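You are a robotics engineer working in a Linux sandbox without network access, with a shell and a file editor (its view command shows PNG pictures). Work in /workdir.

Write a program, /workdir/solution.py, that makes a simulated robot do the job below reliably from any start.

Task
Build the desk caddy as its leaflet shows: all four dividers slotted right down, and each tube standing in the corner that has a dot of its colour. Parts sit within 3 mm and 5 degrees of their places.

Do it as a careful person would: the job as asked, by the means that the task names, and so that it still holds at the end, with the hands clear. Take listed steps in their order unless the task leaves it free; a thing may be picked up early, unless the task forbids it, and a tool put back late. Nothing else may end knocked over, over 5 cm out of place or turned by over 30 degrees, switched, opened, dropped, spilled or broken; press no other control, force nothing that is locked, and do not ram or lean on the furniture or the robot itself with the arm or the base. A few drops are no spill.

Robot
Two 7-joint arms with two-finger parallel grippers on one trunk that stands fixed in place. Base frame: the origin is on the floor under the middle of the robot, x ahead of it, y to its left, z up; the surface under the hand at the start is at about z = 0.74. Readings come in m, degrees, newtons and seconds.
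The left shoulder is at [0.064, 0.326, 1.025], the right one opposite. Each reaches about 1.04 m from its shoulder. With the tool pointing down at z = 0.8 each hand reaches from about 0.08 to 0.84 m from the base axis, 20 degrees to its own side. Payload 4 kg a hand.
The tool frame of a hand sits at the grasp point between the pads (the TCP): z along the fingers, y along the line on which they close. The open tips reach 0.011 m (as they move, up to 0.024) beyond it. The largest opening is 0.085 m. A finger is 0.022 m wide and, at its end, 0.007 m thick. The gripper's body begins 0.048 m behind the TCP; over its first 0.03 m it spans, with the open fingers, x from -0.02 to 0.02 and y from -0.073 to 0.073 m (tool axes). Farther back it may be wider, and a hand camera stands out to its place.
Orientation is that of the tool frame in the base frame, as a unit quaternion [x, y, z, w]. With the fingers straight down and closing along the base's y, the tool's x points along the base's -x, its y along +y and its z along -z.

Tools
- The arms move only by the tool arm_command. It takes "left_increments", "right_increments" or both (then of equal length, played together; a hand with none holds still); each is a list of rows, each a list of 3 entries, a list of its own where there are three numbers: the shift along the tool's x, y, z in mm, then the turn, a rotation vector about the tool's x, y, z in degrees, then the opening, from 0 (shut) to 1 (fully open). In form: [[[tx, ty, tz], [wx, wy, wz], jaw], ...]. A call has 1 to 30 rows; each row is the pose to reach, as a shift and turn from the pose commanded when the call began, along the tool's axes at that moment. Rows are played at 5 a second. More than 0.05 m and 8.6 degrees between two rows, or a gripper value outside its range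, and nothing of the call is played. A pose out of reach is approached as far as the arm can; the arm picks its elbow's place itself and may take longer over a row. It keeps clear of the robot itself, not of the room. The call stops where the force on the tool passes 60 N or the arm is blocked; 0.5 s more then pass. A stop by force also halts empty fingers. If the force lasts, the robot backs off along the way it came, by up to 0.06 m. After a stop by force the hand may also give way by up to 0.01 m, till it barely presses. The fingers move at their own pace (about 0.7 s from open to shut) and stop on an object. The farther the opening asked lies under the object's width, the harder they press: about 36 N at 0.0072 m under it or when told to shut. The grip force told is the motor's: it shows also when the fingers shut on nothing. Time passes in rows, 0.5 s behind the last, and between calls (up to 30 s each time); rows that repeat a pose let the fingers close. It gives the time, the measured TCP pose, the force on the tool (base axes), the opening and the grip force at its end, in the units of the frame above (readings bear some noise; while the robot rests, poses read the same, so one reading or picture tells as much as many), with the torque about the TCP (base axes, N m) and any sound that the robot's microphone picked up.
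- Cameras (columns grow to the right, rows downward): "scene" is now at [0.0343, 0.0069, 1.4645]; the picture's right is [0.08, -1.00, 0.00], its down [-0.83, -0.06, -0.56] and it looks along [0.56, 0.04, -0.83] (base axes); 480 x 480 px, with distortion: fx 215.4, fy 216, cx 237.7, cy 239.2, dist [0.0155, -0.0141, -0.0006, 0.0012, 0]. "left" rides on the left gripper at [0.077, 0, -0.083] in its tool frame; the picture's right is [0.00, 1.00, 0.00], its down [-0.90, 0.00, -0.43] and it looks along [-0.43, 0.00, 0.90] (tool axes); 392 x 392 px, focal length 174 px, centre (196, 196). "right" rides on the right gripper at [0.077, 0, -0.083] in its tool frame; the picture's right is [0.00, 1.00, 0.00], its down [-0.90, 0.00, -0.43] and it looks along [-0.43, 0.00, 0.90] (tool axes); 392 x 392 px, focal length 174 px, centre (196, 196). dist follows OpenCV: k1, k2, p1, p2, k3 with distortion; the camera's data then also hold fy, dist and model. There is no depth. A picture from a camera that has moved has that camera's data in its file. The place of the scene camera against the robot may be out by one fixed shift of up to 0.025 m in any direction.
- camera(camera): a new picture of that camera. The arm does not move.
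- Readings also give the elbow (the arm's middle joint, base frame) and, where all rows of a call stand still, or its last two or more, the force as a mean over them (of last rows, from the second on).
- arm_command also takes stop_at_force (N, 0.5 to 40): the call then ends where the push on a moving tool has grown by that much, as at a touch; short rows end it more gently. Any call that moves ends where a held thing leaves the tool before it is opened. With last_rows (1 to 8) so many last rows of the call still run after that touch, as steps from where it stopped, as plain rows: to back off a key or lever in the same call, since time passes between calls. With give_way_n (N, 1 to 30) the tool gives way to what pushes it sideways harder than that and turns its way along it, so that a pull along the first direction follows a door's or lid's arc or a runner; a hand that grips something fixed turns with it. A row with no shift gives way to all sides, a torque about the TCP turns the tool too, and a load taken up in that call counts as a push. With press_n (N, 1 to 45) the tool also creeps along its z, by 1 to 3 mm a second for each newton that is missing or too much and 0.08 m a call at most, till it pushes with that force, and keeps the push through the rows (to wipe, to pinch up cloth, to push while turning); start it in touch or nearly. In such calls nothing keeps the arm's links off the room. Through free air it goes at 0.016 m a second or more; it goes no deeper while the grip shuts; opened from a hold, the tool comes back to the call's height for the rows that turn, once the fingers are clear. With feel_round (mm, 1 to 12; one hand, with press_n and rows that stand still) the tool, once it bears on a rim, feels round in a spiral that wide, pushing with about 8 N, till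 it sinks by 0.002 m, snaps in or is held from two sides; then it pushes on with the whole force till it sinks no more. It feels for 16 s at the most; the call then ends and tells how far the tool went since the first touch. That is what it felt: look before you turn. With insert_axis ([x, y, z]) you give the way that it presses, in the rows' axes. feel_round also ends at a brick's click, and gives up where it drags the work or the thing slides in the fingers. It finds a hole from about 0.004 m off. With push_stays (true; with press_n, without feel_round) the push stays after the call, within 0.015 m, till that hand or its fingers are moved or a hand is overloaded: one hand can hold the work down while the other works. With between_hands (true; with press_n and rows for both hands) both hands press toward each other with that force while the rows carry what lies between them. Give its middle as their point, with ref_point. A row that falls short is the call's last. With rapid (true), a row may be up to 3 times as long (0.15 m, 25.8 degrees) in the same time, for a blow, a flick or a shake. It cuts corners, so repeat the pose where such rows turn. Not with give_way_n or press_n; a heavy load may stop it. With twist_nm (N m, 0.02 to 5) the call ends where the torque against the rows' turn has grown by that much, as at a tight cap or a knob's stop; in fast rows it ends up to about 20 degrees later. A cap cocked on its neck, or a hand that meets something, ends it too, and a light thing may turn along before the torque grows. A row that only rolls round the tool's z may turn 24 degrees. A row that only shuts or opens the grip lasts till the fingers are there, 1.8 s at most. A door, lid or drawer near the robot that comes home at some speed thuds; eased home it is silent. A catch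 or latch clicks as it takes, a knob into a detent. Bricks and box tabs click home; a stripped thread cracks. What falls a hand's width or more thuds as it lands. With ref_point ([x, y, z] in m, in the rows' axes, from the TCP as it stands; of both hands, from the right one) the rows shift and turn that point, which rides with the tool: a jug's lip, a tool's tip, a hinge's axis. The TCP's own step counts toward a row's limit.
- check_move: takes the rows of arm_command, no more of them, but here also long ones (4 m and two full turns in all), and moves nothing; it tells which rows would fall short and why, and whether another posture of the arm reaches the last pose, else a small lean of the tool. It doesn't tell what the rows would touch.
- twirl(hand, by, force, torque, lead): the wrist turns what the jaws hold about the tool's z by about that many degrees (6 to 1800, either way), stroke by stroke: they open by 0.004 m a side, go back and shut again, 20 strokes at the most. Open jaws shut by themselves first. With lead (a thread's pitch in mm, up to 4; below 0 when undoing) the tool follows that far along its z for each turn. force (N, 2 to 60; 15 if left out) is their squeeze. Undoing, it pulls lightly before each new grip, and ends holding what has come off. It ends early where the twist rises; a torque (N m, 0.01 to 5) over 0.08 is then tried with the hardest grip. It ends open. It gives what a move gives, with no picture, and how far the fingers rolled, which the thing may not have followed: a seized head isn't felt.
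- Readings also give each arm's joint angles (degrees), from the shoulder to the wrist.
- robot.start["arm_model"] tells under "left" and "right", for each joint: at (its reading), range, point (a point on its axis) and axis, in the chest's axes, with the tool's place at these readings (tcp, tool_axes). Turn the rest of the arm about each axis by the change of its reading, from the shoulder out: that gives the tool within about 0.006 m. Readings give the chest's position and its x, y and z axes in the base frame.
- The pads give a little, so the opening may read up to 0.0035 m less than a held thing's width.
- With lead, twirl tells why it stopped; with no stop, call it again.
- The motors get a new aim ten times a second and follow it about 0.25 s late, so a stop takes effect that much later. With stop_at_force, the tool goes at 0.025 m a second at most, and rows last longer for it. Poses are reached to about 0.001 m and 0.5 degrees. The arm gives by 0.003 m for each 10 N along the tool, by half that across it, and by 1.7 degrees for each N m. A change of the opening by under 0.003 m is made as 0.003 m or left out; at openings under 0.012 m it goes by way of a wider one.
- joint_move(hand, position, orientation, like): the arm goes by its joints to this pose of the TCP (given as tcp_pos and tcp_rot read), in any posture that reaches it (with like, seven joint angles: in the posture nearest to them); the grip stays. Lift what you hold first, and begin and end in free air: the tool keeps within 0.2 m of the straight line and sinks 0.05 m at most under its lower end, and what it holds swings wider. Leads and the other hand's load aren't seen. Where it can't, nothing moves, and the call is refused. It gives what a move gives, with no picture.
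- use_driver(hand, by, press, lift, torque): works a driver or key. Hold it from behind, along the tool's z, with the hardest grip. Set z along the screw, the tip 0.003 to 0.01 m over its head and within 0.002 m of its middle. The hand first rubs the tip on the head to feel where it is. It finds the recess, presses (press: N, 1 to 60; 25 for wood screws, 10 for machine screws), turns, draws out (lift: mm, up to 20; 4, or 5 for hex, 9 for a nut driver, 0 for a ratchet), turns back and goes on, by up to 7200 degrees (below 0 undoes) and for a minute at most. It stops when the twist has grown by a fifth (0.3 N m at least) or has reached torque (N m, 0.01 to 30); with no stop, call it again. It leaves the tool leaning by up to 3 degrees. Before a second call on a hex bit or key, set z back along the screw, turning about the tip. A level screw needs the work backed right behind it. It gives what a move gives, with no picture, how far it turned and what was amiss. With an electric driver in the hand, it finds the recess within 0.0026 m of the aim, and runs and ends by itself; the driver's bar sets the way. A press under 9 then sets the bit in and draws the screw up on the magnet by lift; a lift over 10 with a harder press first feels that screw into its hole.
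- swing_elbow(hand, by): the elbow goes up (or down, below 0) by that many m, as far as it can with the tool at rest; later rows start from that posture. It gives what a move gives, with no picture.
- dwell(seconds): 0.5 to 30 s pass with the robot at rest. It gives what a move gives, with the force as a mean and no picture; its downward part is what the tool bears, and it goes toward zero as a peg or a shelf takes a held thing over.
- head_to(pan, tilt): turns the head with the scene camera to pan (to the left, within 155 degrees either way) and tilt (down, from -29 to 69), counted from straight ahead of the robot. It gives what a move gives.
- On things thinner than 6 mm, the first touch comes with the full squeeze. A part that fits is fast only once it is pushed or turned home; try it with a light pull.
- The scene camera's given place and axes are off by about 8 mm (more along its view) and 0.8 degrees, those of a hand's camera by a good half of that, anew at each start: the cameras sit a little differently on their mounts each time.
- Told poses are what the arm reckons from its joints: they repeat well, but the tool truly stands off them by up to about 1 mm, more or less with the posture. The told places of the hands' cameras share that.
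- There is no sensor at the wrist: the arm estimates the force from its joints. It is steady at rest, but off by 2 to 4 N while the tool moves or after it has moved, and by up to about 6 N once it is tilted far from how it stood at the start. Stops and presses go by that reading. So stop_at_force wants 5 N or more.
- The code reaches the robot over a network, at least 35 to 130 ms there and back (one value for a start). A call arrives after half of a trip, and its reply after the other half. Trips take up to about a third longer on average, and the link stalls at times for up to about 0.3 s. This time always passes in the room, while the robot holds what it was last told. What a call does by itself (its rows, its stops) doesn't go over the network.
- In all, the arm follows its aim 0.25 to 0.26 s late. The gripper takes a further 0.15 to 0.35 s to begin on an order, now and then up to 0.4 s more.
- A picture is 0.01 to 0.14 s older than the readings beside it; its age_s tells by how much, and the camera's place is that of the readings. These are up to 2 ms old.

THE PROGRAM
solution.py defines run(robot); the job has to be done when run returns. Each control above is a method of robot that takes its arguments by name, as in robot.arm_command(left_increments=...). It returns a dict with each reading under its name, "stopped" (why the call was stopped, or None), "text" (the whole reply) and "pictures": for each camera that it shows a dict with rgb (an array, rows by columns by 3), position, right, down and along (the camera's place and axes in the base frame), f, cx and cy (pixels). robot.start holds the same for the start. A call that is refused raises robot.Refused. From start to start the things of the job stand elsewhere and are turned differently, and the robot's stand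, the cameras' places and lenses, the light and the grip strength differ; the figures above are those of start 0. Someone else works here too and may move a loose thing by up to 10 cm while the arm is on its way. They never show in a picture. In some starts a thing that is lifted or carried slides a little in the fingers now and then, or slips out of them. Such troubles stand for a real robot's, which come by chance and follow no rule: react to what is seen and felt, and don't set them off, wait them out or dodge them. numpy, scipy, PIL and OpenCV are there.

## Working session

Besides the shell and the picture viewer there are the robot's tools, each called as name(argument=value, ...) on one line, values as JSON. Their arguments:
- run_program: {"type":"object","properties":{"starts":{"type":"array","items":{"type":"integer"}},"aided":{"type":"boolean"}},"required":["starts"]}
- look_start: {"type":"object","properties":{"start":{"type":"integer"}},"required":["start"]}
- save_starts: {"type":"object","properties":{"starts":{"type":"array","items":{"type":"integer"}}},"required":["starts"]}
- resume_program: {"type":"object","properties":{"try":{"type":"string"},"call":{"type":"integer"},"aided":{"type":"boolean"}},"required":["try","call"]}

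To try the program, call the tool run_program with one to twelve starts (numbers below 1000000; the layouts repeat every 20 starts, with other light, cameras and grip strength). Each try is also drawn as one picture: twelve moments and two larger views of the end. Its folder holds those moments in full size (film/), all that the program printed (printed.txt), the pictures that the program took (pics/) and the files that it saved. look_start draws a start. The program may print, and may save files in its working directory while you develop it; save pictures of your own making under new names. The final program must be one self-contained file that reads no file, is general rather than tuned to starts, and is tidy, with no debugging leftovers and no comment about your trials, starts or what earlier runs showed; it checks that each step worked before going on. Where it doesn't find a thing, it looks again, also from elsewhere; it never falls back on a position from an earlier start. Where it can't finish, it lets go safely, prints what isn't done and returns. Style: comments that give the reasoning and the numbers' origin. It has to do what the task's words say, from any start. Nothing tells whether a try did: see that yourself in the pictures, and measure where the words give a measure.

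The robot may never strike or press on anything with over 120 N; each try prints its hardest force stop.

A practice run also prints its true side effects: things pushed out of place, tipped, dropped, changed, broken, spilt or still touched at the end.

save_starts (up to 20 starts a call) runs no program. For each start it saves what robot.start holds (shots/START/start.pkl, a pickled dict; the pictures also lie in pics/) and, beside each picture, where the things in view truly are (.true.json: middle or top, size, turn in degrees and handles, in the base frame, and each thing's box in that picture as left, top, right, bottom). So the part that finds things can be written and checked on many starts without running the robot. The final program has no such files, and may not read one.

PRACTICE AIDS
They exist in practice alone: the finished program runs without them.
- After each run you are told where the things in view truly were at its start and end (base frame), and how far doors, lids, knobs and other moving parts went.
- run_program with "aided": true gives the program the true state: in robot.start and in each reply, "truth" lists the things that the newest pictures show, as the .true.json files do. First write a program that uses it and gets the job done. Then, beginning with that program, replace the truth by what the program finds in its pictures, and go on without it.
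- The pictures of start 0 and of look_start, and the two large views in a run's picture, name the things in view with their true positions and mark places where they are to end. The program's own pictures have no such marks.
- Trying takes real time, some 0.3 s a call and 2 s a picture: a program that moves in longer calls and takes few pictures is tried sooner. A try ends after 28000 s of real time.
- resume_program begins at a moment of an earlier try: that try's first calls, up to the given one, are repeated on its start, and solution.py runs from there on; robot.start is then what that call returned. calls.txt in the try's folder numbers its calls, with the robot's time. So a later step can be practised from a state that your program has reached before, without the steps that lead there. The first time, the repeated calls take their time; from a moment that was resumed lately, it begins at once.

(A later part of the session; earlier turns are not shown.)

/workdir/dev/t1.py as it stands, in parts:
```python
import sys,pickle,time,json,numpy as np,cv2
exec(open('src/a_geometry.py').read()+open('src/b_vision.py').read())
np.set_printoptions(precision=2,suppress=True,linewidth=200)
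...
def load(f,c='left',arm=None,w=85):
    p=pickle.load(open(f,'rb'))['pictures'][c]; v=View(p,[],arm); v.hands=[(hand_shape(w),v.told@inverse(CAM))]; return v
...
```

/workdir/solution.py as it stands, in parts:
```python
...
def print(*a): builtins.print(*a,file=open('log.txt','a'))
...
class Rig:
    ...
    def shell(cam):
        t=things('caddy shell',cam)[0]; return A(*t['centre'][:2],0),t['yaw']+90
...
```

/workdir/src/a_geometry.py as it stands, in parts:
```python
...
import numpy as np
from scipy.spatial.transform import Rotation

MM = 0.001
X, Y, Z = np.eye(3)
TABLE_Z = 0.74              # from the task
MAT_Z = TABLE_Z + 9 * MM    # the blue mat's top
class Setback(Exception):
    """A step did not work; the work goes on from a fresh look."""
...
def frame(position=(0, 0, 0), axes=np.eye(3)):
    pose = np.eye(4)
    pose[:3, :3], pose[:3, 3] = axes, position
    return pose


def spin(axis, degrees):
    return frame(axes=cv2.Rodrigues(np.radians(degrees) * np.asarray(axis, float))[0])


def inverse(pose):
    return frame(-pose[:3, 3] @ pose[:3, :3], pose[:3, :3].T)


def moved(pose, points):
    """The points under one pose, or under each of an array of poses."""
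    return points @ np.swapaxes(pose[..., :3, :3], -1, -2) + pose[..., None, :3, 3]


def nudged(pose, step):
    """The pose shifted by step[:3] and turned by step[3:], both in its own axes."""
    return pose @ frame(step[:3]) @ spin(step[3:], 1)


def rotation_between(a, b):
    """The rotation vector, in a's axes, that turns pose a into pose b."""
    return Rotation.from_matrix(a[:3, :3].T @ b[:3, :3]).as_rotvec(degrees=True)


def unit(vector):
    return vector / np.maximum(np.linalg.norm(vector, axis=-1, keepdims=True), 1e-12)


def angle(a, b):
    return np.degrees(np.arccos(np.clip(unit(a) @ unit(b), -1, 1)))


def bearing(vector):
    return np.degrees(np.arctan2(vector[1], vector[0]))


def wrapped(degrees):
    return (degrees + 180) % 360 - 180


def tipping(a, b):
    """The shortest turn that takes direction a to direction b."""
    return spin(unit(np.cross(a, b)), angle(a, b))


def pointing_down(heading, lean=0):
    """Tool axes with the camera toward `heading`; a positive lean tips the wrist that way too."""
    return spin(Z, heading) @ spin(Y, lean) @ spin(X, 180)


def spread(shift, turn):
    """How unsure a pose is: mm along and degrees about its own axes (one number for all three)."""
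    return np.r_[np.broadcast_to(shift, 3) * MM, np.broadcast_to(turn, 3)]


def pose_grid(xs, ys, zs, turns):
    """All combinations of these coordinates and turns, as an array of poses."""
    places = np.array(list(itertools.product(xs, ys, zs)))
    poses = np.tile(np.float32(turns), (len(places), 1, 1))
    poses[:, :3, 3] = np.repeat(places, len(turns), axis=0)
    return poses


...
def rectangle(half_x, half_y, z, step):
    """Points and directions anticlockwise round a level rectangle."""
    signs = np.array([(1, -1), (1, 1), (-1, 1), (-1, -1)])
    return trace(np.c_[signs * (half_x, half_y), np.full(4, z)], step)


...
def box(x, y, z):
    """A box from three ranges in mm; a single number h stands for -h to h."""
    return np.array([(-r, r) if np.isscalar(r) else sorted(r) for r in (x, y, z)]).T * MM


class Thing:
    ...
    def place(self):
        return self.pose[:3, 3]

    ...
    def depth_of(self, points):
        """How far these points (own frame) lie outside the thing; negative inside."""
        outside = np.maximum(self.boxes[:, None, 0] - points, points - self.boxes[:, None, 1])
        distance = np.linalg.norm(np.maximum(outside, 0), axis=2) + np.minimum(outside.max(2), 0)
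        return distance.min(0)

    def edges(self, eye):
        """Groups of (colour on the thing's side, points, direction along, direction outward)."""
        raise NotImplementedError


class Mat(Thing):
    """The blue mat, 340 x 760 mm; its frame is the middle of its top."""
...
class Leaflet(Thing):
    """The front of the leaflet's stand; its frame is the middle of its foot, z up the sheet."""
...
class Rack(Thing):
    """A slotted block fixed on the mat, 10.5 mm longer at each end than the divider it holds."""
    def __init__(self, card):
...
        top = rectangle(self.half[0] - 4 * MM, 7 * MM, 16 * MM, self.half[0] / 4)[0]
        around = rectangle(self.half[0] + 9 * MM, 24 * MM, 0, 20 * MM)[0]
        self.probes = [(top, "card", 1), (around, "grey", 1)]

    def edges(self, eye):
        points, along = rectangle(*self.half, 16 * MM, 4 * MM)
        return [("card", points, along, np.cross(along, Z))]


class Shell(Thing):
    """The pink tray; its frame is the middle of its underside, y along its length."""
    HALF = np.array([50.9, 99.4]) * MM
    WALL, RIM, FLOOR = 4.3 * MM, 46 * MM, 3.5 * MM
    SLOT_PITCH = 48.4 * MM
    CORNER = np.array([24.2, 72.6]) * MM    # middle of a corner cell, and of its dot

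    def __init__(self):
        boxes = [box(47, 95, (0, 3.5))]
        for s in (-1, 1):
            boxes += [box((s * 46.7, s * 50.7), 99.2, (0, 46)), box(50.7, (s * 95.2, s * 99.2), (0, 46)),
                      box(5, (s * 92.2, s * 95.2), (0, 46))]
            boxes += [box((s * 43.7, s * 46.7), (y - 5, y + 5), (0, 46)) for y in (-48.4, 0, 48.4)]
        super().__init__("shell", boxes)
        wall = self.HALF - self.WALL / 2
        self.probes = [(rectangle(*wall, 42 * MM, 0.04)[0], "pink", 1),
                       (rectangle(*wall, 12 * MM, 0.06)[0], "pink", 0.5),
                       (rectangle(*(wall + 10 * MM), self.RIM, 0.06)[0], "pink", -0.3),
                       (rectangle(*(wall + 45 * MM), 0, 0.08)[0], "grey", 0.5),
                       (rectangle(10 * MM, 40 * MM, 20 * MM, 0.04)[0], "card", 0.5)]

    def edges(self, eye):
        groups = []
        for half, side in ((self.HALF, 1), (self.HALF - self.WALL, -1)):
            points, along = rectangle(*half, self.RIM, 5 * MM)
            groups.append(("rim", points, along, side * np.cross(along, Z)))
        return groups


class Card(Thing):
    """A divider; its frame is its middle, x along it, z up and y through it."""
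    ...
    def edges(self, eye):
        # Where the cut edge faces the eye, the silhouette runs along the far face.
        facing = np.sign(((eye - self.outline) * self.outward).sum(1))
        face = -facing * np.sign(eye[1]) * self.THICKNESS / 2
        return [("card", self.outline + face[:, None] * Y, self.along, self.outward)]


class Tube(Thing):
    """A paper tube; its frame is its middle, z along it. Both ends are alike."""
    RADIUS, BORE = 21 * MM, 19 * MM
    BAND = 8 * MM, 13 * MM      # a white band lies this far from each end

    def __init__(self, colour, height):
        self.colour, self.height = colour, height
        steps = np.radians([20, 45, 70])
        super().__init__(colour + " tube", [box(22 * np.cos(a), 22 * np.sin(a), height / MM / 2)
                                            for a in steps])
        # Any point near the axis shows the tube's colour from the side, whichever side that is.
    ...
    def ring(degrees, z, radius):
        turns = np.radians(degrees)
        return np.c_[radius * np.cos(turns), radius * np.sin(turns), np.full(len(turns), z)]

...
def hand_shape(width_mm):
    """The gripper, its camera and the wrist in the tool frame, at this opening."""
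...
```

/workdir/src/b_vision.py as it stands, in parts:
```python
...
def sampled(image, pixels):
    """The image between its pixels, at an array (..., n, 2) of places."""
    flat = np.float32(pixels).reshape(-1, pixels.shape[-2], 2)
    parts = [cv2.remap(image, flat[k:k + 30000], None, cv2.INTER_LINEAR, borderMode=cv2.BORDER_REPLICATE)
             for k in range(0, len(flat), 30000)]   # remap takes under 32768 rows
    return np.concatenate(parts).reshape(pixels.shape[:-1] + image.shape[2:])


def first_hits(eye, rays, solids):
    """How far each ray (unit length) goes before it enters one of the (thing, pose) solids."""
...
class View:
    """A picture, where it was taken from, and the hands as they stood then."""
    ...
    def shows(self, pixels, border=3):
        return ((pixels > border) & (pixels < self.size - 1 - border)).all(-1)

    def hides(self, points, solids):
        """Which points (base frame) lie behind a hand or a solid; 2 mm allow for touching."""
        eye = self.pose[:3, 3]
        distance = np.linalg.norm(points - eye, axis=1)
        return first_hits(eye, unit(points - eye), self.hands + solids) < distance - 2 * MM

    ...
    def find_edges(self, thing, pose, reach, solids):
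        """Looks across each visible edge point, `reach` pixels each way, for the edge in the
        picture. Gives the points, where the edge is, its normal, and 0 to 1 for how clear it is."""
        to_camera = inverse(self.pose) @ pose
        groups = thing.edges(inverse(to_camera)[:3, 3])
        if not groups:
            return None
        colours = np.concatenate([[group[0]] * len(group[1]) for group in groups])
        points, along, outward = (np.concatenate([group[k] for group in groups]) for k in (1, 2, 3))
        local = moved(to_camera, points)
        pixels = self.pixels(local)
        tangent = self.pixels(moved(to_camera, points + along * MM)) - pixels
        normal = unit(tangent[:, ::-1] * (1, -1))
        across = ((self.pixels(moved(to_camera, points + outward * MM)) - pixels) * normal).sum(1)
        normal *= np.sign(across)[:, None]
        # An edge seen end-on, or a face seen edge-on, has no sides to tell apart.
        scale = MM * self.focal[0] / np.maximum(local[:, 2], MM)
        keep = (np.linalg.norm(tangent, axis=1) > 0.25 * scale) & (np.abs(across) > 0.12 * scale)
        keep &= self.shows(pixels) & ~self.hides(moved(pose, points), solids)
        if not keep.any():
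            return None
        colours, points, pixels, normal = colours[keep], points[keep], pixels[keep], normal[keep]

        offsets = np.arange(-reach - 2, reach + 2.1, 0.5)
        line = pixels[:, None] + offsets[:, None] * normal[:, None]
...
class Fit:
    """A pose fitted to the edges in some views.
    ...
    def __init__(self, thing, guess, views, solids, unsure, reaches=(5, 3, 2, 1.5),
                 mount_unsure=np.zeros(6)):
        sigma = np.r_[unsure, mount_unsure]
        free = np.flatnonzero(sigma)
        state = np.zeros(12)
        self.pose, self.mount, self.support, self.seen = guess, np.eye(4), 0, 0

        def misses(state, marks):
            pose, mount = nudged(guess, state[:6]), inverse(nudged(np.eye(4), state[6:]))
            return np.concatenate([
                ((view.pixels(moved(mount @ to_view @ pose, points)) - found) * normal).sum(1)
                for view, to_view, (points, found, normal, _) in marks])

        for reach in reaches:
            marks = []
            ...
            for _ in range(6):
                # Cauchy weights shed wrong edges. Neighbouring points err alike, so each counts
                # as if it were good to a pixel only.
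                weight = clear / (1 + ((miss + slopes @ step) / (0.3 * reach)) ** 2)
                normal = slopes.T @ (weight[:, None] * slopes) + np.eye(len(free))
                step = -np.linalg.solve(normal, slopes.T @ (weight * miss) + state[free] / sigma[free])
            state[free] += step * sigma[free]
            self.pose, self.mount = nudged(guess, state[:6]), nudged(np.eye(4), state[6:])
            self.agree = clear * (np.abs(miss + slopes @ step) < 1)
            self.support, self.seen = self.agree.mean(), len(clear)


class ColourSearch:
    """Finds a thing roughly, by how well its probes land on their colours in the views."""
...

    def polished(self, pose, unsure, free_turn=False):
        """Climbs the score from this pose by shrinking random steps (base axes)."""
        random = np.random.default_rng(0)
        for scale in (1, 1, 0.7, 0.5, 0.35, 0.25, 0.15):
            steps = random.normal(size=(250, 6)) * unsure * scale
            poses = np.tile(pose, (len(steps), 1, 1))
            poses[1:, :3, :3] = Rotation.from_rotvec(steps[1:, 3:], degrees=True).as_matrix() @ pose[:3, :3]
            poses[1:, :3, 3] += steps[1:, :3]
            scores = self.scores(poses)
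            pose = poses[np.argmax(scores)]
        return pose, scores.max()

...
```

View /tmp/a.png

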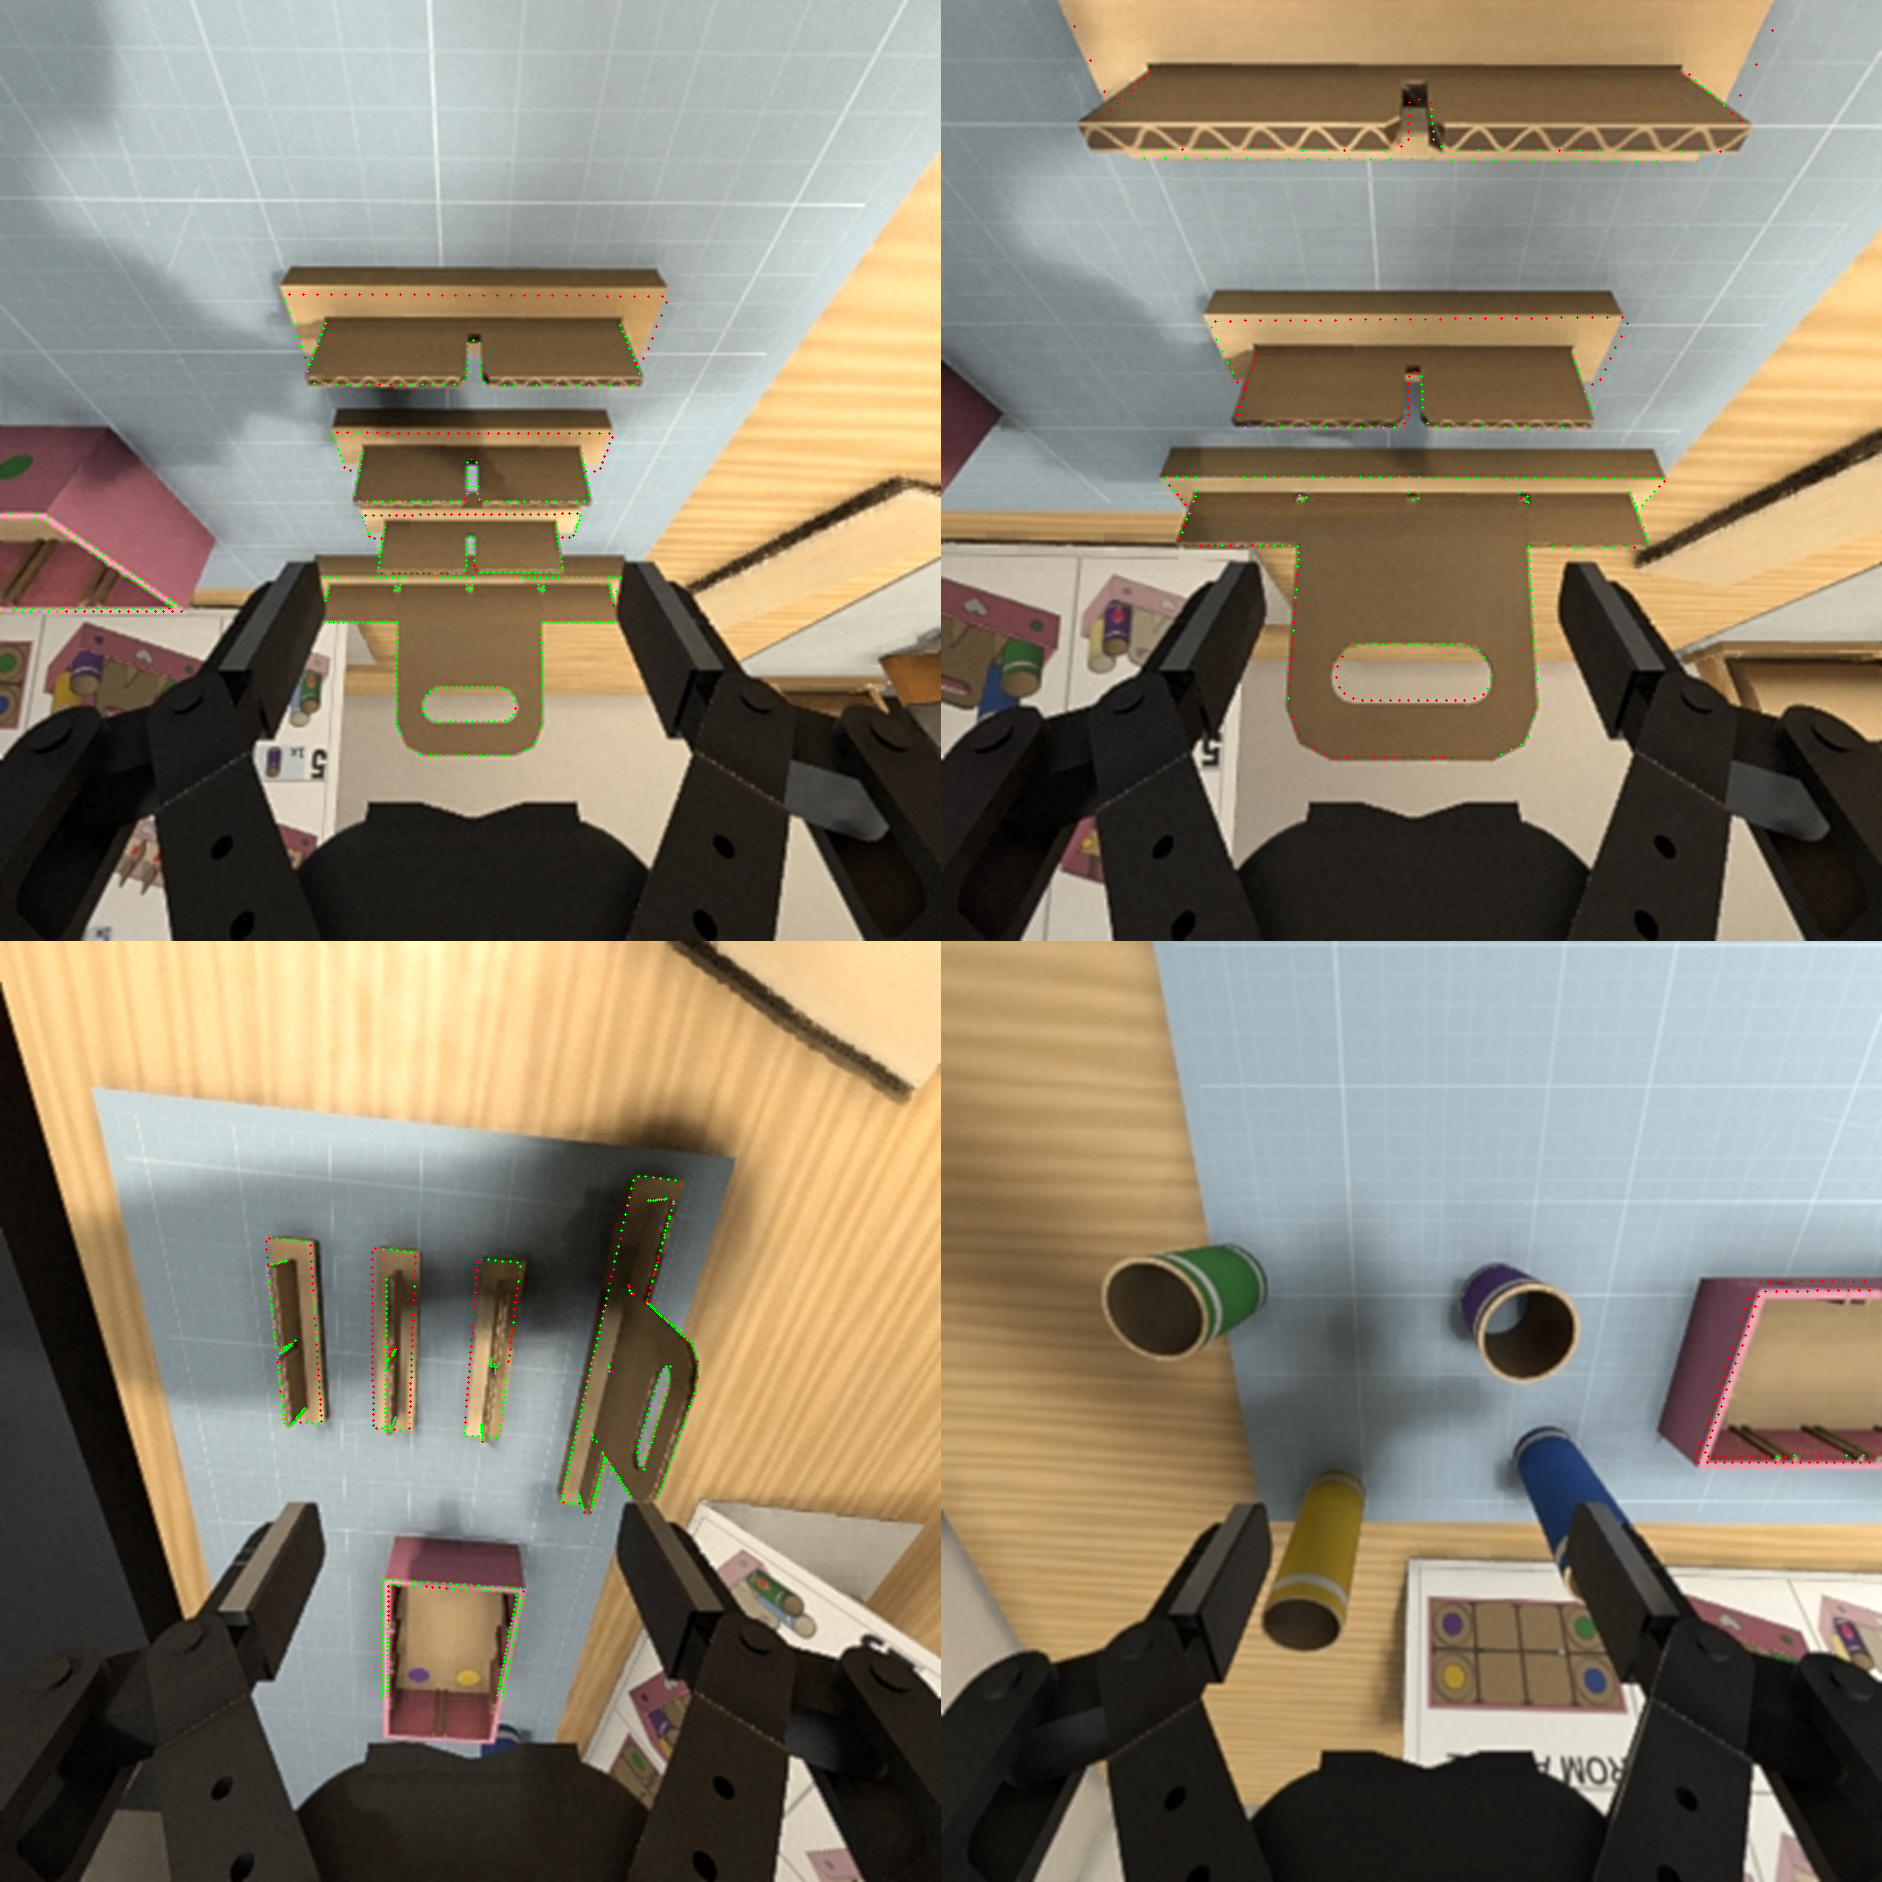

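```bash
cd /workdir && python3 - <<'E'
s=open('src/a_geometry.py').read()
a=s.index("\n    def edges(self, eye):\n        points, along = rectangle(*self.half"); b=s.index("\n\nclass Shell")
s=s[:a]+s[b:]
s=s.replace('''        self.half = card.length / 2 + 10.5 * MM, 12 * MM
        super().__init__("rack", [box(self.half[0] / MM, 12, (0, 16))])
        top = rectangle(self.half[0] - 4 * MM, 7 * MM, 16 * MM, self.half[0] / 4)[0]
        around = rectangle(self.half[0] + 9 * MM, 24 * MM, 0, 20 * MM)[0]
''','''        half = card.length / 2 + 10.5 * MM
        super().__init__("rack", [box(half / MM, 12, (0, 16))])
        top = rectangle(half - 4 * MM, 7 * MM, 16 * MM, half / 4)[0]
        around = rectangle(half + 9 * MM, 24 * MM, 0, 20 * MM)[0]
''')
a=s.index("        # Where the cut edge faces the eye"); b=s.index("\n\nclass Tube")
s=s[:a]+'''        # The silhouette runs where the eye sees either the face or the cut edge, but not both.
        cut_seen = ((eye - self.outline) * self.outward).sum(1) > 0
        groups = []
        for side in (-1, 1):
            on = cut_seen != (side * eye[1] > self.THICKNESS / 2)
            groups.append(("card", self.outline[on] + side * self.THICKNESS / 2 * Y, self.along[on],
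                           unit(self.outward[on] + side * Y)))
        return groups
'''+s[b:]
open('src/a_geometry.py','w').write(s)
s=open('src/b_vision.py').read()
s=s.replace('''        colours = np.concatenate([[group[0]] * len(group[1]) for group in groups])
''','''        colours = np.repeat([group[0] for group in groups], [len(group[1]) for group in groups])
''')
s=s.replace("        # An edge seen end-on, or a face seen edge-on, has no sides to tell apart.\n","        # An edge that is seen end-on has no sides to tell apart.\n")
s=s.replace("def polished(self, pose, unsure, free_turn=False):","def polished(self, pose, unsure):")
s=s.replace("        self.pose, self.mount, self.support, self.seen = guess, np.eye(4), 0, 0\n","        self.pose, self.mount = guess, np.eye(4)\n")
s=s.replace('''            self.agree = clear * (np.abs(miss + slopes @ step) < 1)
            self.support, self.seen = self.agree.mean(), len(clear)
''','''            self.support, self.seen = np.mean(clear * (np.abs(miss + slopes @ step) < 1)), len(clear)
''')
open('src/b_vision.py','w').write(s)
E
cat > src/c_motion.py <<'E'


# ---------------------------------------------------------------------------------------------
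# The arms.

# The hand camera in the tool frame, as the task gives it.
CAMERA = frame((0.077, 0, -0.083)) @ spin(Y, -25.5) @ spin(Z, 90)
FULL_OPENING = 0.085
# No part can stand higher than the long divider's handle in the shell (0.865). A hand that stays
# above this is safe while some part's place is unknown.
ABOVE_ALL = 0.885


def tilt_and_heading(tool):
    """Splits the tool's turn into a tipping from straight down (a vector) and a heading."""
    tip = tipping(-Z, tool[:3, 2])
    return rotation_between(np.eye(4), tip), bearing(tip[:3, :3].T @ tool[:3, 0])


def raised(pose, z):
    return frame((pose[0, 3], pose[1, 3], z), pose[:3, :3])


def sweep(a, b, step, long_way=False):
    """Tool poses from a to b, `step` m and 7 degrees apart at most (a row may have 8.6)."""
    (tilt_a, heading), (tilt_b, heading_b) = tilt_and_heading(a), tilt_and_heading(b)
    turn = wrapped(heading_b - heading)
    if long_way:
        turn -= np.copysign(360, turn)
    shift = b[:3, 3] - a[:3, 3]
    count = int(np.ceil(max(1, np.linalg.norm(shift) / step,
                            (abs(turn) + 0.6 * np.linalg.norm(tilt_b - tilt_a)) / 7,
                            np.linalg.norm(tilt_b - tilt_a) / 6)))
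    return [frame(a[:3, 3] + share * shift) @ spin(tilt_a + share * (tilt_b - tilt_a), 1)
            @ pointing_down(heading + share * turn) for share in np.arange(1, count + 1) / count]


class Room:
    """What one hand has to keep clear of, as things stand."""

    def __init__(self, arm, without=()):
        self.arm, self.bench = arm, arm.bench
        solids = self.bench.solids(arm.load, *without)
        self.other_bones = None
        if arm.other not in without:
            solids.append(arm.other.hand)
            self.other_bones = arm.other.bones(arm.other.pose)
        self.points = np.concatenate([moved(pose, thing.skin) for thing, pose in solids])

    def thing_gap(self, thing, pose):
        """The gap between this thing and the others, up to 30 mm."""
        local = (self.points - pose[:3, 3]) @ pose[:3, :3]
        low, high = thing.boxes[:, 0].min(0) - 30 * MM, thing.boxes[:, 1].max(0) + 30 * MM
        local = local[((local > low) & (local < high)).all(1)]
        return thing.depth_of(local).min(initial=30 * MM)

    def ground_gap(self, thing, pose):
        corners = moved(pose, thing.corners)
        # The table ends 0.24 m beyond each end of the mat, on one side at a wall.
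        side = 0.60 - np.abs(moved(inverse(self.bench.mat.pose), corners)[:, 1]).max()
        return min((corners[:, 2] - self.bench.ground(corners)).min(), side)

    def gap(self, tool, width, ground=True):
        """The smallest gap round the hand at this pose; the arms keep 0.11 m between their axes."""
        hand = hand_shape(round(width / MM))
        gap = self.thing_gap(hand, tool)
        if ground:
            gap = min(gap, self.ground_gap(hand, tool))
        if self.other_bones is not None:
            apart = np.linalg.norm(self.arm.bones(tool)[:, None] - self.other_bones, axis=2)
            gap = min(gap, apart.min() - 0.11)
        return gap

    def moving_gap(self, tool):
        """The same for the hand as it is now, with what it holds."""
        arm = self.arm
        gap = self.gap(tool, arm.width)
        if arm.load:
            pose = tool @ arm.hold
            gap = min(gap, self.thing_gap(arm.load, pose), self.ground_gap(arm.load, pose))
        return gap


class Arm:
    # Shoulder to elbow, elbow to wrist, wrist to TCP: from robot.start["arm_model"].
    UPPER, FORE, HAND = 0.4208, 0.3143, 0.3095

    def __init__(self, bench, name):
        self.bench, self.name = bench, name
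        self.side = 1 if name == "left" else -1
        self.shoulder = np.array([0.06, 0.335 * self.side, 1.025])
        self.other = None
        self.mount = np.eye(4)          # how the camera truly sits, against its told pose
        self.aim, self.jaw = self.pose, FULL_OPENING    # as last commanded
        self.load = self.hold = None    # the held part, and its pose in the tool frame

    @property
    def pose(self):
        now = self.bench.readings
        return frame(now[self.name + "_tcp_pos"], Rotation.from_quat(now[self.name + "_tcp_rot"]).as_matrix())

    @property
    def width(self):
        return float(np.clip(self.bench.readings[self.name + "_grip_width"], 0, FULL_OPENING))

    @property
    def hand(self):
        return hand_shape(round(self.width / MM)), self.pose

    @property
    def rest(self):
        """Out to the arm's own side and high, where it is in nobody's way."""
        return frame((0.34, 0.42 * self.side, 1.05)) @ pointing_down(0)

    # -- What the arm can reach ---------------------------------------------------------------

    def elbow_and_wrist(self, tool):
        """Both from the shoulder, with the elbow straight up as the arm likes it."""
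        wrist = tool[:3, 3] - self.HAND * tool[:3, 2] - self.shoulder
        span = np.linalg.norm(wrist)
        ahead = wrist / span
        foot = min((self.UPPER ** 2 - self.FORE ** 2 + span ** 2) / (2 * span), self.UPPER - MM)
        return foot * ahead + np.sqrt(self.UPPER ** 2 - foot ** 2) * unit(Z - ahead * ahead[2]), wrist

    def bones(self, tool):
        """Points along the forearm and the wrist."""
        elbow, wrist = self.shoulder + self.elbow_and_wrist(tool)
        return np.r_[np.linspace(elbow, wrist, 8), np.linspace(wrist, tool[:3, 3] - 0.16 * tool[:3, 2], 4)]

    def joints(self, tool):
        """The seven joint angles for this pose, or None if it is out of easy reach."""
        def signed(a, b, axis):
            return np.degrees(np.arctan2(np.cross(a, b) @ axis, a @ b))

        upper, wrist = self.elbow_and_wrist(tool)
        if not 0.27 < np.linalg.norm(wrist) < 0.718:
            return None
        fore, fingers = unit(wrist - upper), tool[:3, 2]
        elbow_axis, wrist_axis = unit(np.cross(upper, fore)), unit(np.cross(fore, fingers))
        q = np.array([-self.side * bearing(wrist), signed(Z, upper, elbow_axis), 0, angle(upper, fore),
                      self.side * signed(elbow_axis, wrist_axis, fore), angle(fore, fingers),
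                      self.side * signed(wrist_axis, -tool[:3, 1], fingers)])
        # Well inside the ranges of the arm model, and clear of the straight wrist, where the
        # joints would have to spin.
        return q if q[3] < 138 and abs(q[4]) < 130 and 14 < q[5] < 108 and abs(q[6]) < 152 else None

    def strain(self, tool):
        """How awkward this pose is: about 0 in the middle of the range, infinite out of reach."""
        q = self.joints(tool)
        if q is None:
            return np.inf
        spare = np.array([q[3] - 24, 138 - q[3], 130 - abs(q[4]), q[5] - 14, 108 - q[5], 152 - abs(q[6])])
        return np.sum(np.clip(1 - spare / 20, 0, 1) ** 2)

    # -- Plain moves --------------------------------------------------------------------------

    def holds(self):
        """Whether something keeps the fingers from the opening that was asked."""
        return self.width > self.jaw + 0.8 * MM

    def play(self, poses, feel=None):
        """Runs through these tool poses. With `feel` (N) it ends at a touch and then gives True."""
        for first in range(0, len(poses), 30):
            part = poses[first:first + 30]
            rows = [[((inverse(self.aim) @ pose)[:3, 3] / MM).tolist(),
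                     rotation_between(self.aim, pose).tolist(), self.jaw / FULL_OPENING] for pose in part]
            options = {"stop_at_force": feel} if feel else {}
            reply = self.bench.call("arm_command", **{self.name + "_increments": rows}, **options)
            miss = np.r_[(inverse(part[-1]) @ self.pose)[:3, 3], rotation_between(part[-1], self.pose)]
            astray = np.linalg.norm(miss[:3]) > 8 * MM or np.linalg.norm(miss[3:]) > 3
            # Rows count from the commanded pose, which isn't told. After a stop it is near the
            # measured one; else the reading corrects it by a part only, as friction scatters that.
            self.aim = self.pose if reply["stopped"] or astray else nudged(part[-1], 0.3 * miss)
            if self.load:
                self.load.pose = self.pose @ self.hold
                if not self.holds():
                    self.bench.note_slip(self)
            if reply["stopped"] and feel:
                return True
            if reply["stopped"] or astray:
                raise Setback(f"the {self.name} hand was held up: {reply['stopped'] or 'out of reach'}")
        return False

    def move(self, goal, step=15 * MM, feel=None):
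        return self.play(sweep(self.aim, goal, step), feel)

    def rise(self, by):
        self.move(frame(by * Z) @ self.aim)

    def set_jaw(self, width):
        self.jaw = float(np.clip(width, 0, FULL_OPENING))
        self.play([self.aim])

    def let_go(self, width):
        self.load = None
        self.set_jaw(width)

    def unwind(self):
        """Goes to rest by the joints, into the posture that `joints` reckons with."""
        self.bench.call("joint_move", hand=self.name, position=self.rest[:3, 3].tolist(),
                        orientation=Rotation.from_matrix(self.rest[:3, :3]).as_quat().tolist(),
                        like=self.joints(self.rest).tolist())
        self.aim = self.pose

    # -- Moves round things -------------------------------------------------------------------

    def passes(self, poses, room, margin, last_joints):
        """The joints at the end of these poses, or None if one is blocked or out of reach."""
        for pose in poses:
            q = self.joints(pose)
            if q is None or (last_joints is not None and np.abs(q - last_joints).max() > 45):
                return None
            last_joints = q
        if any(room.moving_gap(pose) < margin for pose in poses[::-1]):
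            return None
        return last_joints

    def route(self, goal, turns):
        """Legs (from, to, long way round) to the goal, or None. `turns` lists ways to go, each
        as the points (x, y) to pass and a cost; each metre of extra height costs 6."""
        room, start = Room(self), self.aim
        margin = min(12 * MM, room.moving_gap(start) - MM, room.moving_gap(goal) - MM)
        level = max(start[2, 3], goal[2, 3])
        options = [(cost + 6 * extra, points, level + extra)
                   for points, cost in turns for extra in (0, 0.015, 0.03, 0.05, 0.08, 0.12, 0.17, 0.23)]
        ways = [[start, goal]] if not self.load else []
        for _, points, z in sorted(options, key=lambda option: option[0])[:400]:
            # The hand makes its whole turn on the first level leg.
            ways.append([start, raised(start, z), *(frame((*point, z), goal[:3, :3]) for point in points),
                         raised(goal, z), goal])
        first, last = self.joints(start), self.joints(goal)
        winding = 0 if first is None or last is None else -self.side * (last[6] - first[6] + last[0] - first[0])
        tried = {}
        for way in ways:
            legs, q = [], first
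            for a, b in zip(way, way[1:]):
                if np.abs(a - b).max() < 0.5 * MM:
                    continue
                # The last joint has stops, so the hand may have to turn the long way round.
                turn = wrapped(tilt_and_heading(b)[1] - tilt_and_heading(a)[1])
                long_way = abs(turn) > 20 and abs(turn - winding) > 180
                key = a.tobytes(), b.tobytes()
                if key not in tried:
                    tried[key] = self.passes(sweep(a, b, 15 * MM, long_way), room, margin, q)
                q = tried[key]
                if q is None:
                    break
                legs.append((a, b, long_way))
            else:
                return legs
        return None

    def go(self, goal):
        """Travels to the goal clear of everything; the other hand makes way if it has to."""
        turns = self.bench.ways(self, goal)
        legs = None if Room(self).moving_gap(goal) < 0 else self.route(goal, turns)
        if legs is None and not self.other.load and np.abs(self.other.aim - self.other.rest).max() > 0.02:
            self.other.travel(self.other.route(self.other.rest, self.bench.ways(self.other, self.other.rest)))
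            legs = self.route(goal, turns)
        self.travel(legs)

    def travel(self, legs):
        if legs is None:
            raise Setback(f"the {self.name} hand finds no clear way")
        for a, b, long_way in legs:
            # 0.1 m/s with a part, 0.2 m/s without; each leg ends at rest, so no corner is cut.
            self.play(sweep(a, b, (20 if self.load else 40) * MM, long_way))

    # -- Looking ------------------------------------------------------------------------------

    def snap(self):
        picture = self.bench.robot.camera(camera=self.name)["pictures"][self.name]
        return View(picture, [self.hand, self.other.hand], self)

    def viewpoint(self, points, azimuth, tilt, distance, heading=None, without=()):
        """A tool pose from which the camera sees these points, as nearly as can be from the
        `azimuth` side, `tilt` from straight above and at this distance; None if there is none."""
        target = points.mean(0)
        wished = (spin(Z, azimuth) @ spin(Y, tilt))[:3, 2]
        now = tilt_and_heading(self.aim)[1]
        tools, costs = [], []
        for facing, lean in itertools.product(range(0, 360, 15), range(-50, 51, 10)):
            axes = pointing_down(facing, lean)
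            turning = abs(wrapped(facing - now)) / 120 if heading is None else abs(wrapped(facing - heading)) / 25
            # The fingers fill the picture's lower part, so the target is put above its middle.
            for right, down, far in itertools.product((-0.4, 0, 0.4), (-0.45, -0.2, 0.05), (1, 1.2, 1.5)):
                ray = (axes @ CAMERA)[:3, :3] @ (right, down, 1) / np.sqrt(1 + right ** 2 + down ** 2)
                tools.append(frame(target - far * distance * ray - (axes @ CAMERA)[:3, 3], axes[:3, :3]))
                costs.append(np.linalg.norm(ray + wished) / 0.25 + 5 * (far - 1) + abs(lean) / 50 + turning
                             + 1.5 * np.hypot(right, down + 0.2))
        room = Room(self, without)
        hands = [] if self.other in without else [self.other.hand]
        for tool in np.array(tools)[np.argsort(costs)[:2500]]:
            if self.strain(tool) > 0.7:
                continue
            camera = tool @ CAMERA
            local = moved(inverse(camera), points)
            distances = np.linalg.norm(local, axis=1)
            hits = first_hits(camera[:3, 3], unit(points - camera[:3, 3]), hands + [(self.hand[0], tool)])
            # The picture spans 1.13 to each side for each 1 ahead.
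            seen = (np.abs(local[:, :2]).max(1) < 1.05 * local[:, 2]) & (hits > distances)
            if seen.mean() >= 0.75 and room.gap(tool, self.width) > 22 * MM:
                return tool
        return None

    def look(self, points, azimuth, tilt, distance, heading=None):
        """Goes to such a viewpoint and gives the picture, in a list that is empty if it can't."""
        tool = self.viewpoint(points, azimuth, tilt, distance, heading,
                              without=() if self.other.load else (self.other,))
        if tool is None:
            return []
        if not self.load and self.jaw < FULL_OPENING and Room(self).gap(self.aim, FULL_OPENING) > 10 * MM:
            self.jaw = FULL_OPENING
        self.go(tool)
        return [self.snap()]
E
cat > src/d_bench.py <<'E'


# ---------------------------------------------------------------------------------------------
# The bench: what is where, and how it is found.

class Bench:
    def __init__(self, robot):
        self.robot, self.readings = robot, robot.start
        self.arms = Arm(self, "left"), Arm(self, "right")
        self.arms[0].other, self.arms[1].other = self.arms[::-1]
        self.mat, self.leaflet, self.shell = Mat(), Leaflet(), Shell()
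        self.racks = []
        self.cards = [Card(f"short divider {n}", False) for n in (1, 2, 3)] + [Card("long divider", True)]
        self.tubes = [Tube("yellow", 110 * MM), Tube("blue", 110 * MM),
                      Tube("purple", 80 * MM), Tube("green", 80 * MM)]
        self.parts = self.cards + self.tubes    # in the leaflet's order
        self.dots = {}                          # colour -> corner of the shell (signs of x and y)
        self.last_seen = {}                     # part -> where it was when it went missing

    def call(self, control, **arguments):
        try:
            self.readings = getattr(self.robot, control)(**arguments)
        except self.robot.Refused as refusal:
            raise Setback(f"{control} was refused: {refusal}")
        return self.readings

    def solids(self, *without):
        things = [self.leaflet, self.shell, *self.racks, *self.parts]
        return [(thing, thing.pose) for thing in things if thing.pose is not None and thing not in without]

    def surface(self, points):
        """The height of the mat or the table under these points."""
        on_mat = (np.abs(moved(inverse(self.mat.pose), points)[:, :2]) < self.mat.boxes[0, 1, :2]).all(1)
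        return np.where(on_mat, MAT_Z, TABLE_Z)

    def ground(self, points):
        """The height that a hand must stay above: that surface, or more while a part is missing."""
        return ABOVE_ALL - 22 * MM if self.last_seen else self.surface(points)

    def in_shell(self, pose):
        local = (inverse(self.shell.pose) @ pose)[:3, 3]
        return (np.abs(local[:2]) < Shell.HALF).all()

    def lose(self, part):
        self.last_seen[part], part.pose = part.place.copy(), None

    def note_slip(self, arm):
        part, arm.load = arm.load, None
        self.lose(part)
        raise Setback(f"the {part.name} slipped from the {arm.name} hand")

    def ways(self, arm, goal):
        """Ways to the goal for Arm.route. A part is carried over bare mat as far as it can be,
        since a fall onto other things could upset them."""
        start, end = arm.aim[:2, 3], goal[:2, 3]
        if not arm.load:
            return [([], 0), ([(start + end) / 2 - 0.12 * X[:2]], 0.3)]
        clutter = cKDTree(Room(arm, (arm.other,)).points[:, :2])
        part = goal @ arm.hold
        doors = [[]]
        if self.in_shell(part):
            # Points just outside the four walls, level with the goal along each wall.
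            extent = np.abs((moved(part, arm.load.corners) - part[:3, 3]) @ self.shell.pose[:3, :2]).max(0)
            at = (inverse(self.shell.pose) @ part)[:2, 3]
            doors = [[end + self.shell.pose[:2, k] * (sign * (Shell.HALF[k] + extent[k] + 0.02) - at[k])]
                     for k in (0, 1) for sign in (-1, 1)]
        grid = pose_grid(np.arange(-0.12, 0.13, 0.06), np.arange(-0.3, 0.31, 0.075), [0], [np.eye(4)])
        ways = []
        for middle in [[]] + [[point] for point in moved(self.mat.pose, grid[:, :3, 3])[:, :2]]:
            for door in doors:
                line = [start, *middle, *door, end]
                cost = 0.05 * len(middle)
                for a, b in zip(line, line[1:]):
                    near = clutter.query(np.linspace(a, b, 12) + (part[:2, 3] - end))[0]
                    cost += np.linalg.norm(b - a) * (1 + 4 * np.clip(1.5 - near / 0.04, 0, 1).mean())
                ways.append((middle + door, cost))
        return ways

    # -- The first look round -----------------------------------------------------------------

    def survey(self):
        hands = [arm.hand for arm in self.arms]
        views = [View(picture, hands) for picture in self.robot.start["pictures"].values()]
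        self.last_seen = {part: None for part in self.parts}
        for arm in self.arms:
            arm.unwind()
        views = self.find_shell_roughly(views)
        self.find_mat_and_leaflet(views)

        views = []
        for arm in self.arms:
            views += self.calibrate(arm)
            area = moved(self.mat.pose, rectangle(0.12, 0.14, 0.03, 0.1)[0] + 0.28 * arm.side * Y)
            for azimuth, tilt in ((180, 30), (-100 * arm.side, 25), (120 * arm.side, 25)):
                views += arm.look(area, azimuth, tilt, 0.3)
            arm.go(arm.rest)
        self.find_mat_and_leaflet(views)
        self.read_dots(views)
        for tube in self.tubes:
            self.find_tube(tube, views)
        self.find_racks(views)

    def find_shell_roughly(self, views):
        """Finds the shell in these views, or else in new ones from the head. Gives those used."""
        poses = pose_grid(np.arange(0.25, 0.85, 0.012), np.arange(-0.5, 0.5, 0.012), [MAT_Z],
                          [spin(Z, yaw) for yaw in range(-90, 90, 12)])
        for pan in (0, 25, -25, None):
            pose, score = ColourSearch(self.shell, views[:1], []).best(poses, spread((6, 6, 0), (0, 0, 5)))[0]
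            if score > 0.42:
                self.shell.pose = pose
                return views
            if pan is not None:
                self.call("head_to", pan=pan, tilt=55)
                picture = self.robot.camera(camera="scene")["pictures"]["scene"]
                views = [View(picture, [arm.hand for arm in self.arms])] + views
        raise Setback("the shell is nowhere to be seen")

    def find_mat_and_leaflet(self, views):
        x, y, _ = self.shell.place
        turns = [spin(Z, yaw) for yaw in range(-30, 31, 3)]
        poses = pose_grid(x + np.arange(-0.15, 0.15, 0.01), y + np.arange(-0.3, 0.3, 0.01), [MAT_Z], turns)
        self.mat.pose = ColourSearch(self.mat, views, []).best(poses, spread((6, 6, 0), (0, 0, 1)))[0][0]
        x, y, _ = self.mat.place
        poses = pose_grid(x + np.arange(0.15, 0.4, 0.008), y + np.arange(-0.3, 0.3, 0.01), [TABLE_Z],
                          [turn @ Leaflet.SLOPE for turn in turns])
        self.leaflet.pose = ColourSearch(self.leaflet, views, []).best(poses, spread((5, 5, 0), (0, 0, 2)))[0][0]

    def calibrate(self, arm):
        """Finds how the camera sits on its hand, some 5 mm and half a degree from where it is
        told, from pictures of the shell's rim taken with the hand turned and leaning all ways."""
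        for attempt in range(3):
            rim = moved(self.shell.pose, rectangle(*Shell.HALF, Shell.RIM, 0.05)[0])
            out = bearing(self.shell.place - arm.shoulder) + 20 * attempt
            views = []
            for turn, azimuth, tilt in ((-120, -120, 25), (-60, 130, 20), (0, 0, 0), (0, 180, 30),
                                        (60, -130, 20), (120, 120, 25)):
                views += arm.look(rim, out + azimuth, tilt, 0.21, out + turn)
            guess, _ = ColourSearch(self.shell, views, []).polished(self.shell.pose, spread((20, 20, 0), (0, 0, 4)))
            fit = Fit(self.shell, guess, views, [], spread((10, 10, 0.3), (0, 0, 3)),
                      (9, 7, 5, 3, 2, 1.5, 1.5), spread(5, 0.6))
            self.shell.pose = fit.pose
            if len(views) >= 4 and fit.support > 0.7:
                arm.mount = arm.mount @ fit.mount
                return views
        raise Setback(f"the {arm.name} camera doesn't make out the shell")

    def read_dots(self, views):
        """Gives each tube the corner whose dot is most like it, no corner twice."""
        corners = list(itertools.product((1, -1), repeat=2))
        likeness = np.zeros((4, 4))
        for view, (k, corner) in itertools.product(views, enumerate(corners)):
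            dot = Tube.ring(np.arange(0, 360, 45), Shell.FLOOR + MM, 6 * MM) + (*(Shell.CORNER * corner), 0)
            dot = moved(self.shell.pose, dot)
            pixels = view.pixels(moved(inverse(view.pose), dot))
            seen = view.shows(pixels) & ~view.hides(dot, self.solids())
            for n, tube in enumerate(self.tubes):
                likeness[n, k] += sampled(view.likeness(tube.colour), pixels) @ seen / len(dot)
        order = max(itertools.permutations(range(4)), key=lambda order: likeness[range(4), order].sum())
        if likeness[range(4), order].min() < 0.5:
            raise Setback("the dots in the shell can't be read")
        self.dots = {tube.colour: corners[k] for tube, k in zip(self.tubes, order)}

    def find_racks(self, views):
        """Finds the racks by their colour on the mat, and the dividers that stand in them."""
        self.racks = []
        for cards in (self.cards[3:], self.cards[:3]):
            poses = self.mat.pose @ pose_grid(np.arange(-0.16, 0.16, 0.005), np.arange(-0.33, 0.33, 0.01),
                                              [0], [spin(Z, yaw) for yaw in range(0, 180, 6)])
            for thing in [self.shell, *self.racks]:
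                poses = poses[thing.depth_of(moved(inverse(thing.pose), poses[:, :3, 3])) > 0.03]
            found = ColourSearch(Rack(cards[0]), views, self.solids()).best(
                poses, spread((3, 3, 0), (0, 0, 2)), len(cards) + 3, 0.045)
            # Short and long racks look much alike; the divider's outline tells them apart.
            fits = []
            for pose, _ in found:
                fit = Fit(cards[0], pose @ frame(cards[0].height / 2 * Z), views,
                          self.solids() + [(Rack(cards[0]), pose)], spread((3, 3, 0.5), (2, 0.3, 1.5)))
                if fit.support > 0.5 and all(np.linalg.norm((fit.pose - f.pose)[:3, 3]) > 0.02 for f in fits):
                    fits.append(fit)
            for card, fit in zip(cards, sorted(fits, key=lambda fit: -fit.support)):
                self.found(card, fit.pose)
                rack = Rack(card)
                rack.pose = frame((*(fit.pose @ frame(-card.height / 2 * Z))[:2, 3], MAT_Z)) \
                    @ spin(Z, bearing(fit.pose[:3, 0]))
                self.racks.append(rack)

    # -- Finding a part -----------------------------------------------------------------------

    def found(self, part, pose):
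        part.pose = pose
        self.last_seen.pop(part, None)

    def find_tube(self, tube, views):
        """Searches the table for the tube: standing, lying, or at any slant on other things."""
        solids = self.solids(tube)
        search = ColourSearch(tube, views, solids)
        x, y, _ = self.mat.place
        xs, ys = x + np.arange(-0.22, 0.36, 0.012), y + np.arange(-0.6, 0.6, 0.012)
        lying = [spin(Z, yaw) @ spin(Y, 90) for yaw in range(0, 180, 20)]
        fits = []
        for rise, turns, yaw in ((tube.height / 2, [np.eye(4)], 0), (Tube.RADIUS, lying, 6)):
            poses = pose_grid(xs, ys, [0], turns)
            poses[:, 2, 3] = self.surface(poses[:, :3, 3]) + rise
            for pose, _ in search.best(poses, spread((5, 5, 0), (0, 0, yaw)), 2):
                fits.append(Fit(tube, pose, views, solids, spread(4, (4, 4, 0)), (7, 5, 3, 2, 1.5)))
        best = max(fits, key=lambda fit: fit.support * (fit.seen > 40))
        if best.support > 0.55 and best.seen > 40:
            self.found(tube, best.pose)
E
sed -i 's/^from scipy.spatial.transform import Rotation/from scipy.spatial import cKDTree\nfrom scipy.spatial.transform import Rotation/' src/a_geometry.py
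cat > dev/hooks.py <<'E'


# ======================= development hooks (not in the final program) =======================
import builtins, pickle, time, traceback
np.set_printoptions(precision=2, suppress=True, linewidth=220)
_T0 = time.time()
def log(*a): builtins.print(*a, file=open('log.txt', 'a'))
def show(p): return None if p is None else np.r_[p[:3, 3] * 1000, Rotation.from_matrix(p[:3, :3]).as_rotvec(degrees=True)].round(1)
def state(b): return dict(things={t.name: t.pose for t in [b.mat, b.leaflet, b.shell, *b.parts]}, racks=[(r.boxes[0, 1, 0] > 0.08, r.pose) for r in b.racks], mounts=[a.mount for a in b.arms], last={p.name: v for p, v in b.last_seen.items()}, dots=b.dots, readings={k: v for k, v in b.readings.items() if k not in ('pictures',)})
def pack(v): return dict(rgb=v.rgb.astype(np.uint8), told=v.told, focal=v.focal, middle=v.middle, anchor=v.anchor, arm=v.arm and v.arm.name, hands=[(round(h.boxes[5, 1, 1] * -2000), p) for h, p in v.hands])
_N = [0]
def dump(tag, b, views, **kw):
    _N[0] += 1
    pickle.dump(dict(state=state(b), views=[pack(v) for v in views], **kw), open(f'd{_N[0]:02d}_{tag}.pkl', 'wb'))
def truth_of(b, part):
    key = {'shell': 'caddy shell', 'long divider': 'long'}.get(part.name, part.name.split()[0])
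    T = [t for t in b.readings.get('truth', []) if t['name'].startswith(key)]
    if not T or part.pose is None: return T and [(t['centre'], t['yaw'], t['tilt']) for t in T]
    c = part.place + (0.023 * Z if part.name == 'shell' else 0)
    t = min(T, key=lambda t: np.linalg.norm(t['centre'] - c))
    return 'err', ((c - t['centre']) * 1000).round(1), t['yaw'], t['tilt']
_F = Fit.__init__
def _fit(self, thing, guess, views, solids, unsure, *a, **k):
    _F(self, thing, guess, views, solids, unsure, *a, **k)
    if VERBOSE_FIT: log('      fit', thing.name, len(views), 'sup %.2f' % self.support, self.seen, show(self.pose), 'd', show(inverse(guess) @ self.pose))
Fit.__init__ = _fit
VERBOSE_FIT = True
E
cat > dev/x_survey.py <<'E'
def run(robot):
    b = Bench(robot)
    f0 = Bench.find_racks
    def f(self, views): dump('survey', self, views); return f0(self, views)
    Bench.find_racks = f
    try: b.survey()
    except Exception: log(traceback.format_exc())
    log('time', b.readings['time'], 'cpu', time.time() - _T0, b.dots)
    for a in b.arms: log(a.name, show(a.mount))
    b.readings = dict(b.readings, truth=robot.camera(camera='scene').get('truth', []))
    for t in [b.shell, *b.parts]: log(t.name, show(t.pose), truth_of(b, t))
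    log('mat', show(b.mat.pose), 'leaf', show(b.leaflet.pose))
E
cat > dev/build.sh <<'E'
#!/bin/bash
# build.sh [extra files]: concatenates the sources into solution.py
cd /workdir; cat src/*.py "$@" > solution.py; python3 -c "import ast;ast.parse(open('solution.py').read())" && wc -l solution.py
E
chmod +x dev/build.sh; dev/build.sh dev/hooks.py dev/x_survey.py
python3 - <<'E'
import pickle,numpy as np
exec(open('/workdir/solution.py').read())
class R: start=pickle.load(open('/workdir/shots/0/start.pkl','rb'))
b=Bench(R)
print((b.arms[0].pose@CAMERA).round(3), R.start['pictures']['left']['right'],R.start['pictures']['left']['down'])
for a in b.arms:
    for h in (0,40): print(a.joints(frame((.45,0,.9))@pointing_down(h)))
    print(a.joints(frame((.45,0.2,.9))@pointing_down(40)), a.joints(a.rest))
print([round(h.boxes[5,1,1]*-2000) for h in (hand_shape(85),hand_shape(20))])
E
```

```text
1118 solution.py
[[-0.    0.9   0.43  0.39]
 [ 1.    0.    0.    0.28]
 [-0.    0.43 -0.9   1.17]
 [ 0.    0.    0.    1.  ]] [-0.  1. -0.] [0.9  0.   0.43]
[ 40.66  35.28   0.    85.12  -0.    59.6  -40.66]
[ 40.66  35.28   0.    85.12   0.    59.6  -80.66]
[ 19.09  23.89   0.   105.68  -0.    50.43 -59.09] [-16.89  -1.31   0.   107.23  -0.    74.08  16.89]
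[ 40.66  35.28   0.    85.12   0.    59.6  -40.66]
[40.66 35.28  0.   85.12  0.   59.6  -0.66]
[ 53.91  56.6    0.    42.02   0.    81.38 -13.91] [-16.89  -1.31   0.   107.23   0.    74.08  16.89]
[85, 20]
```

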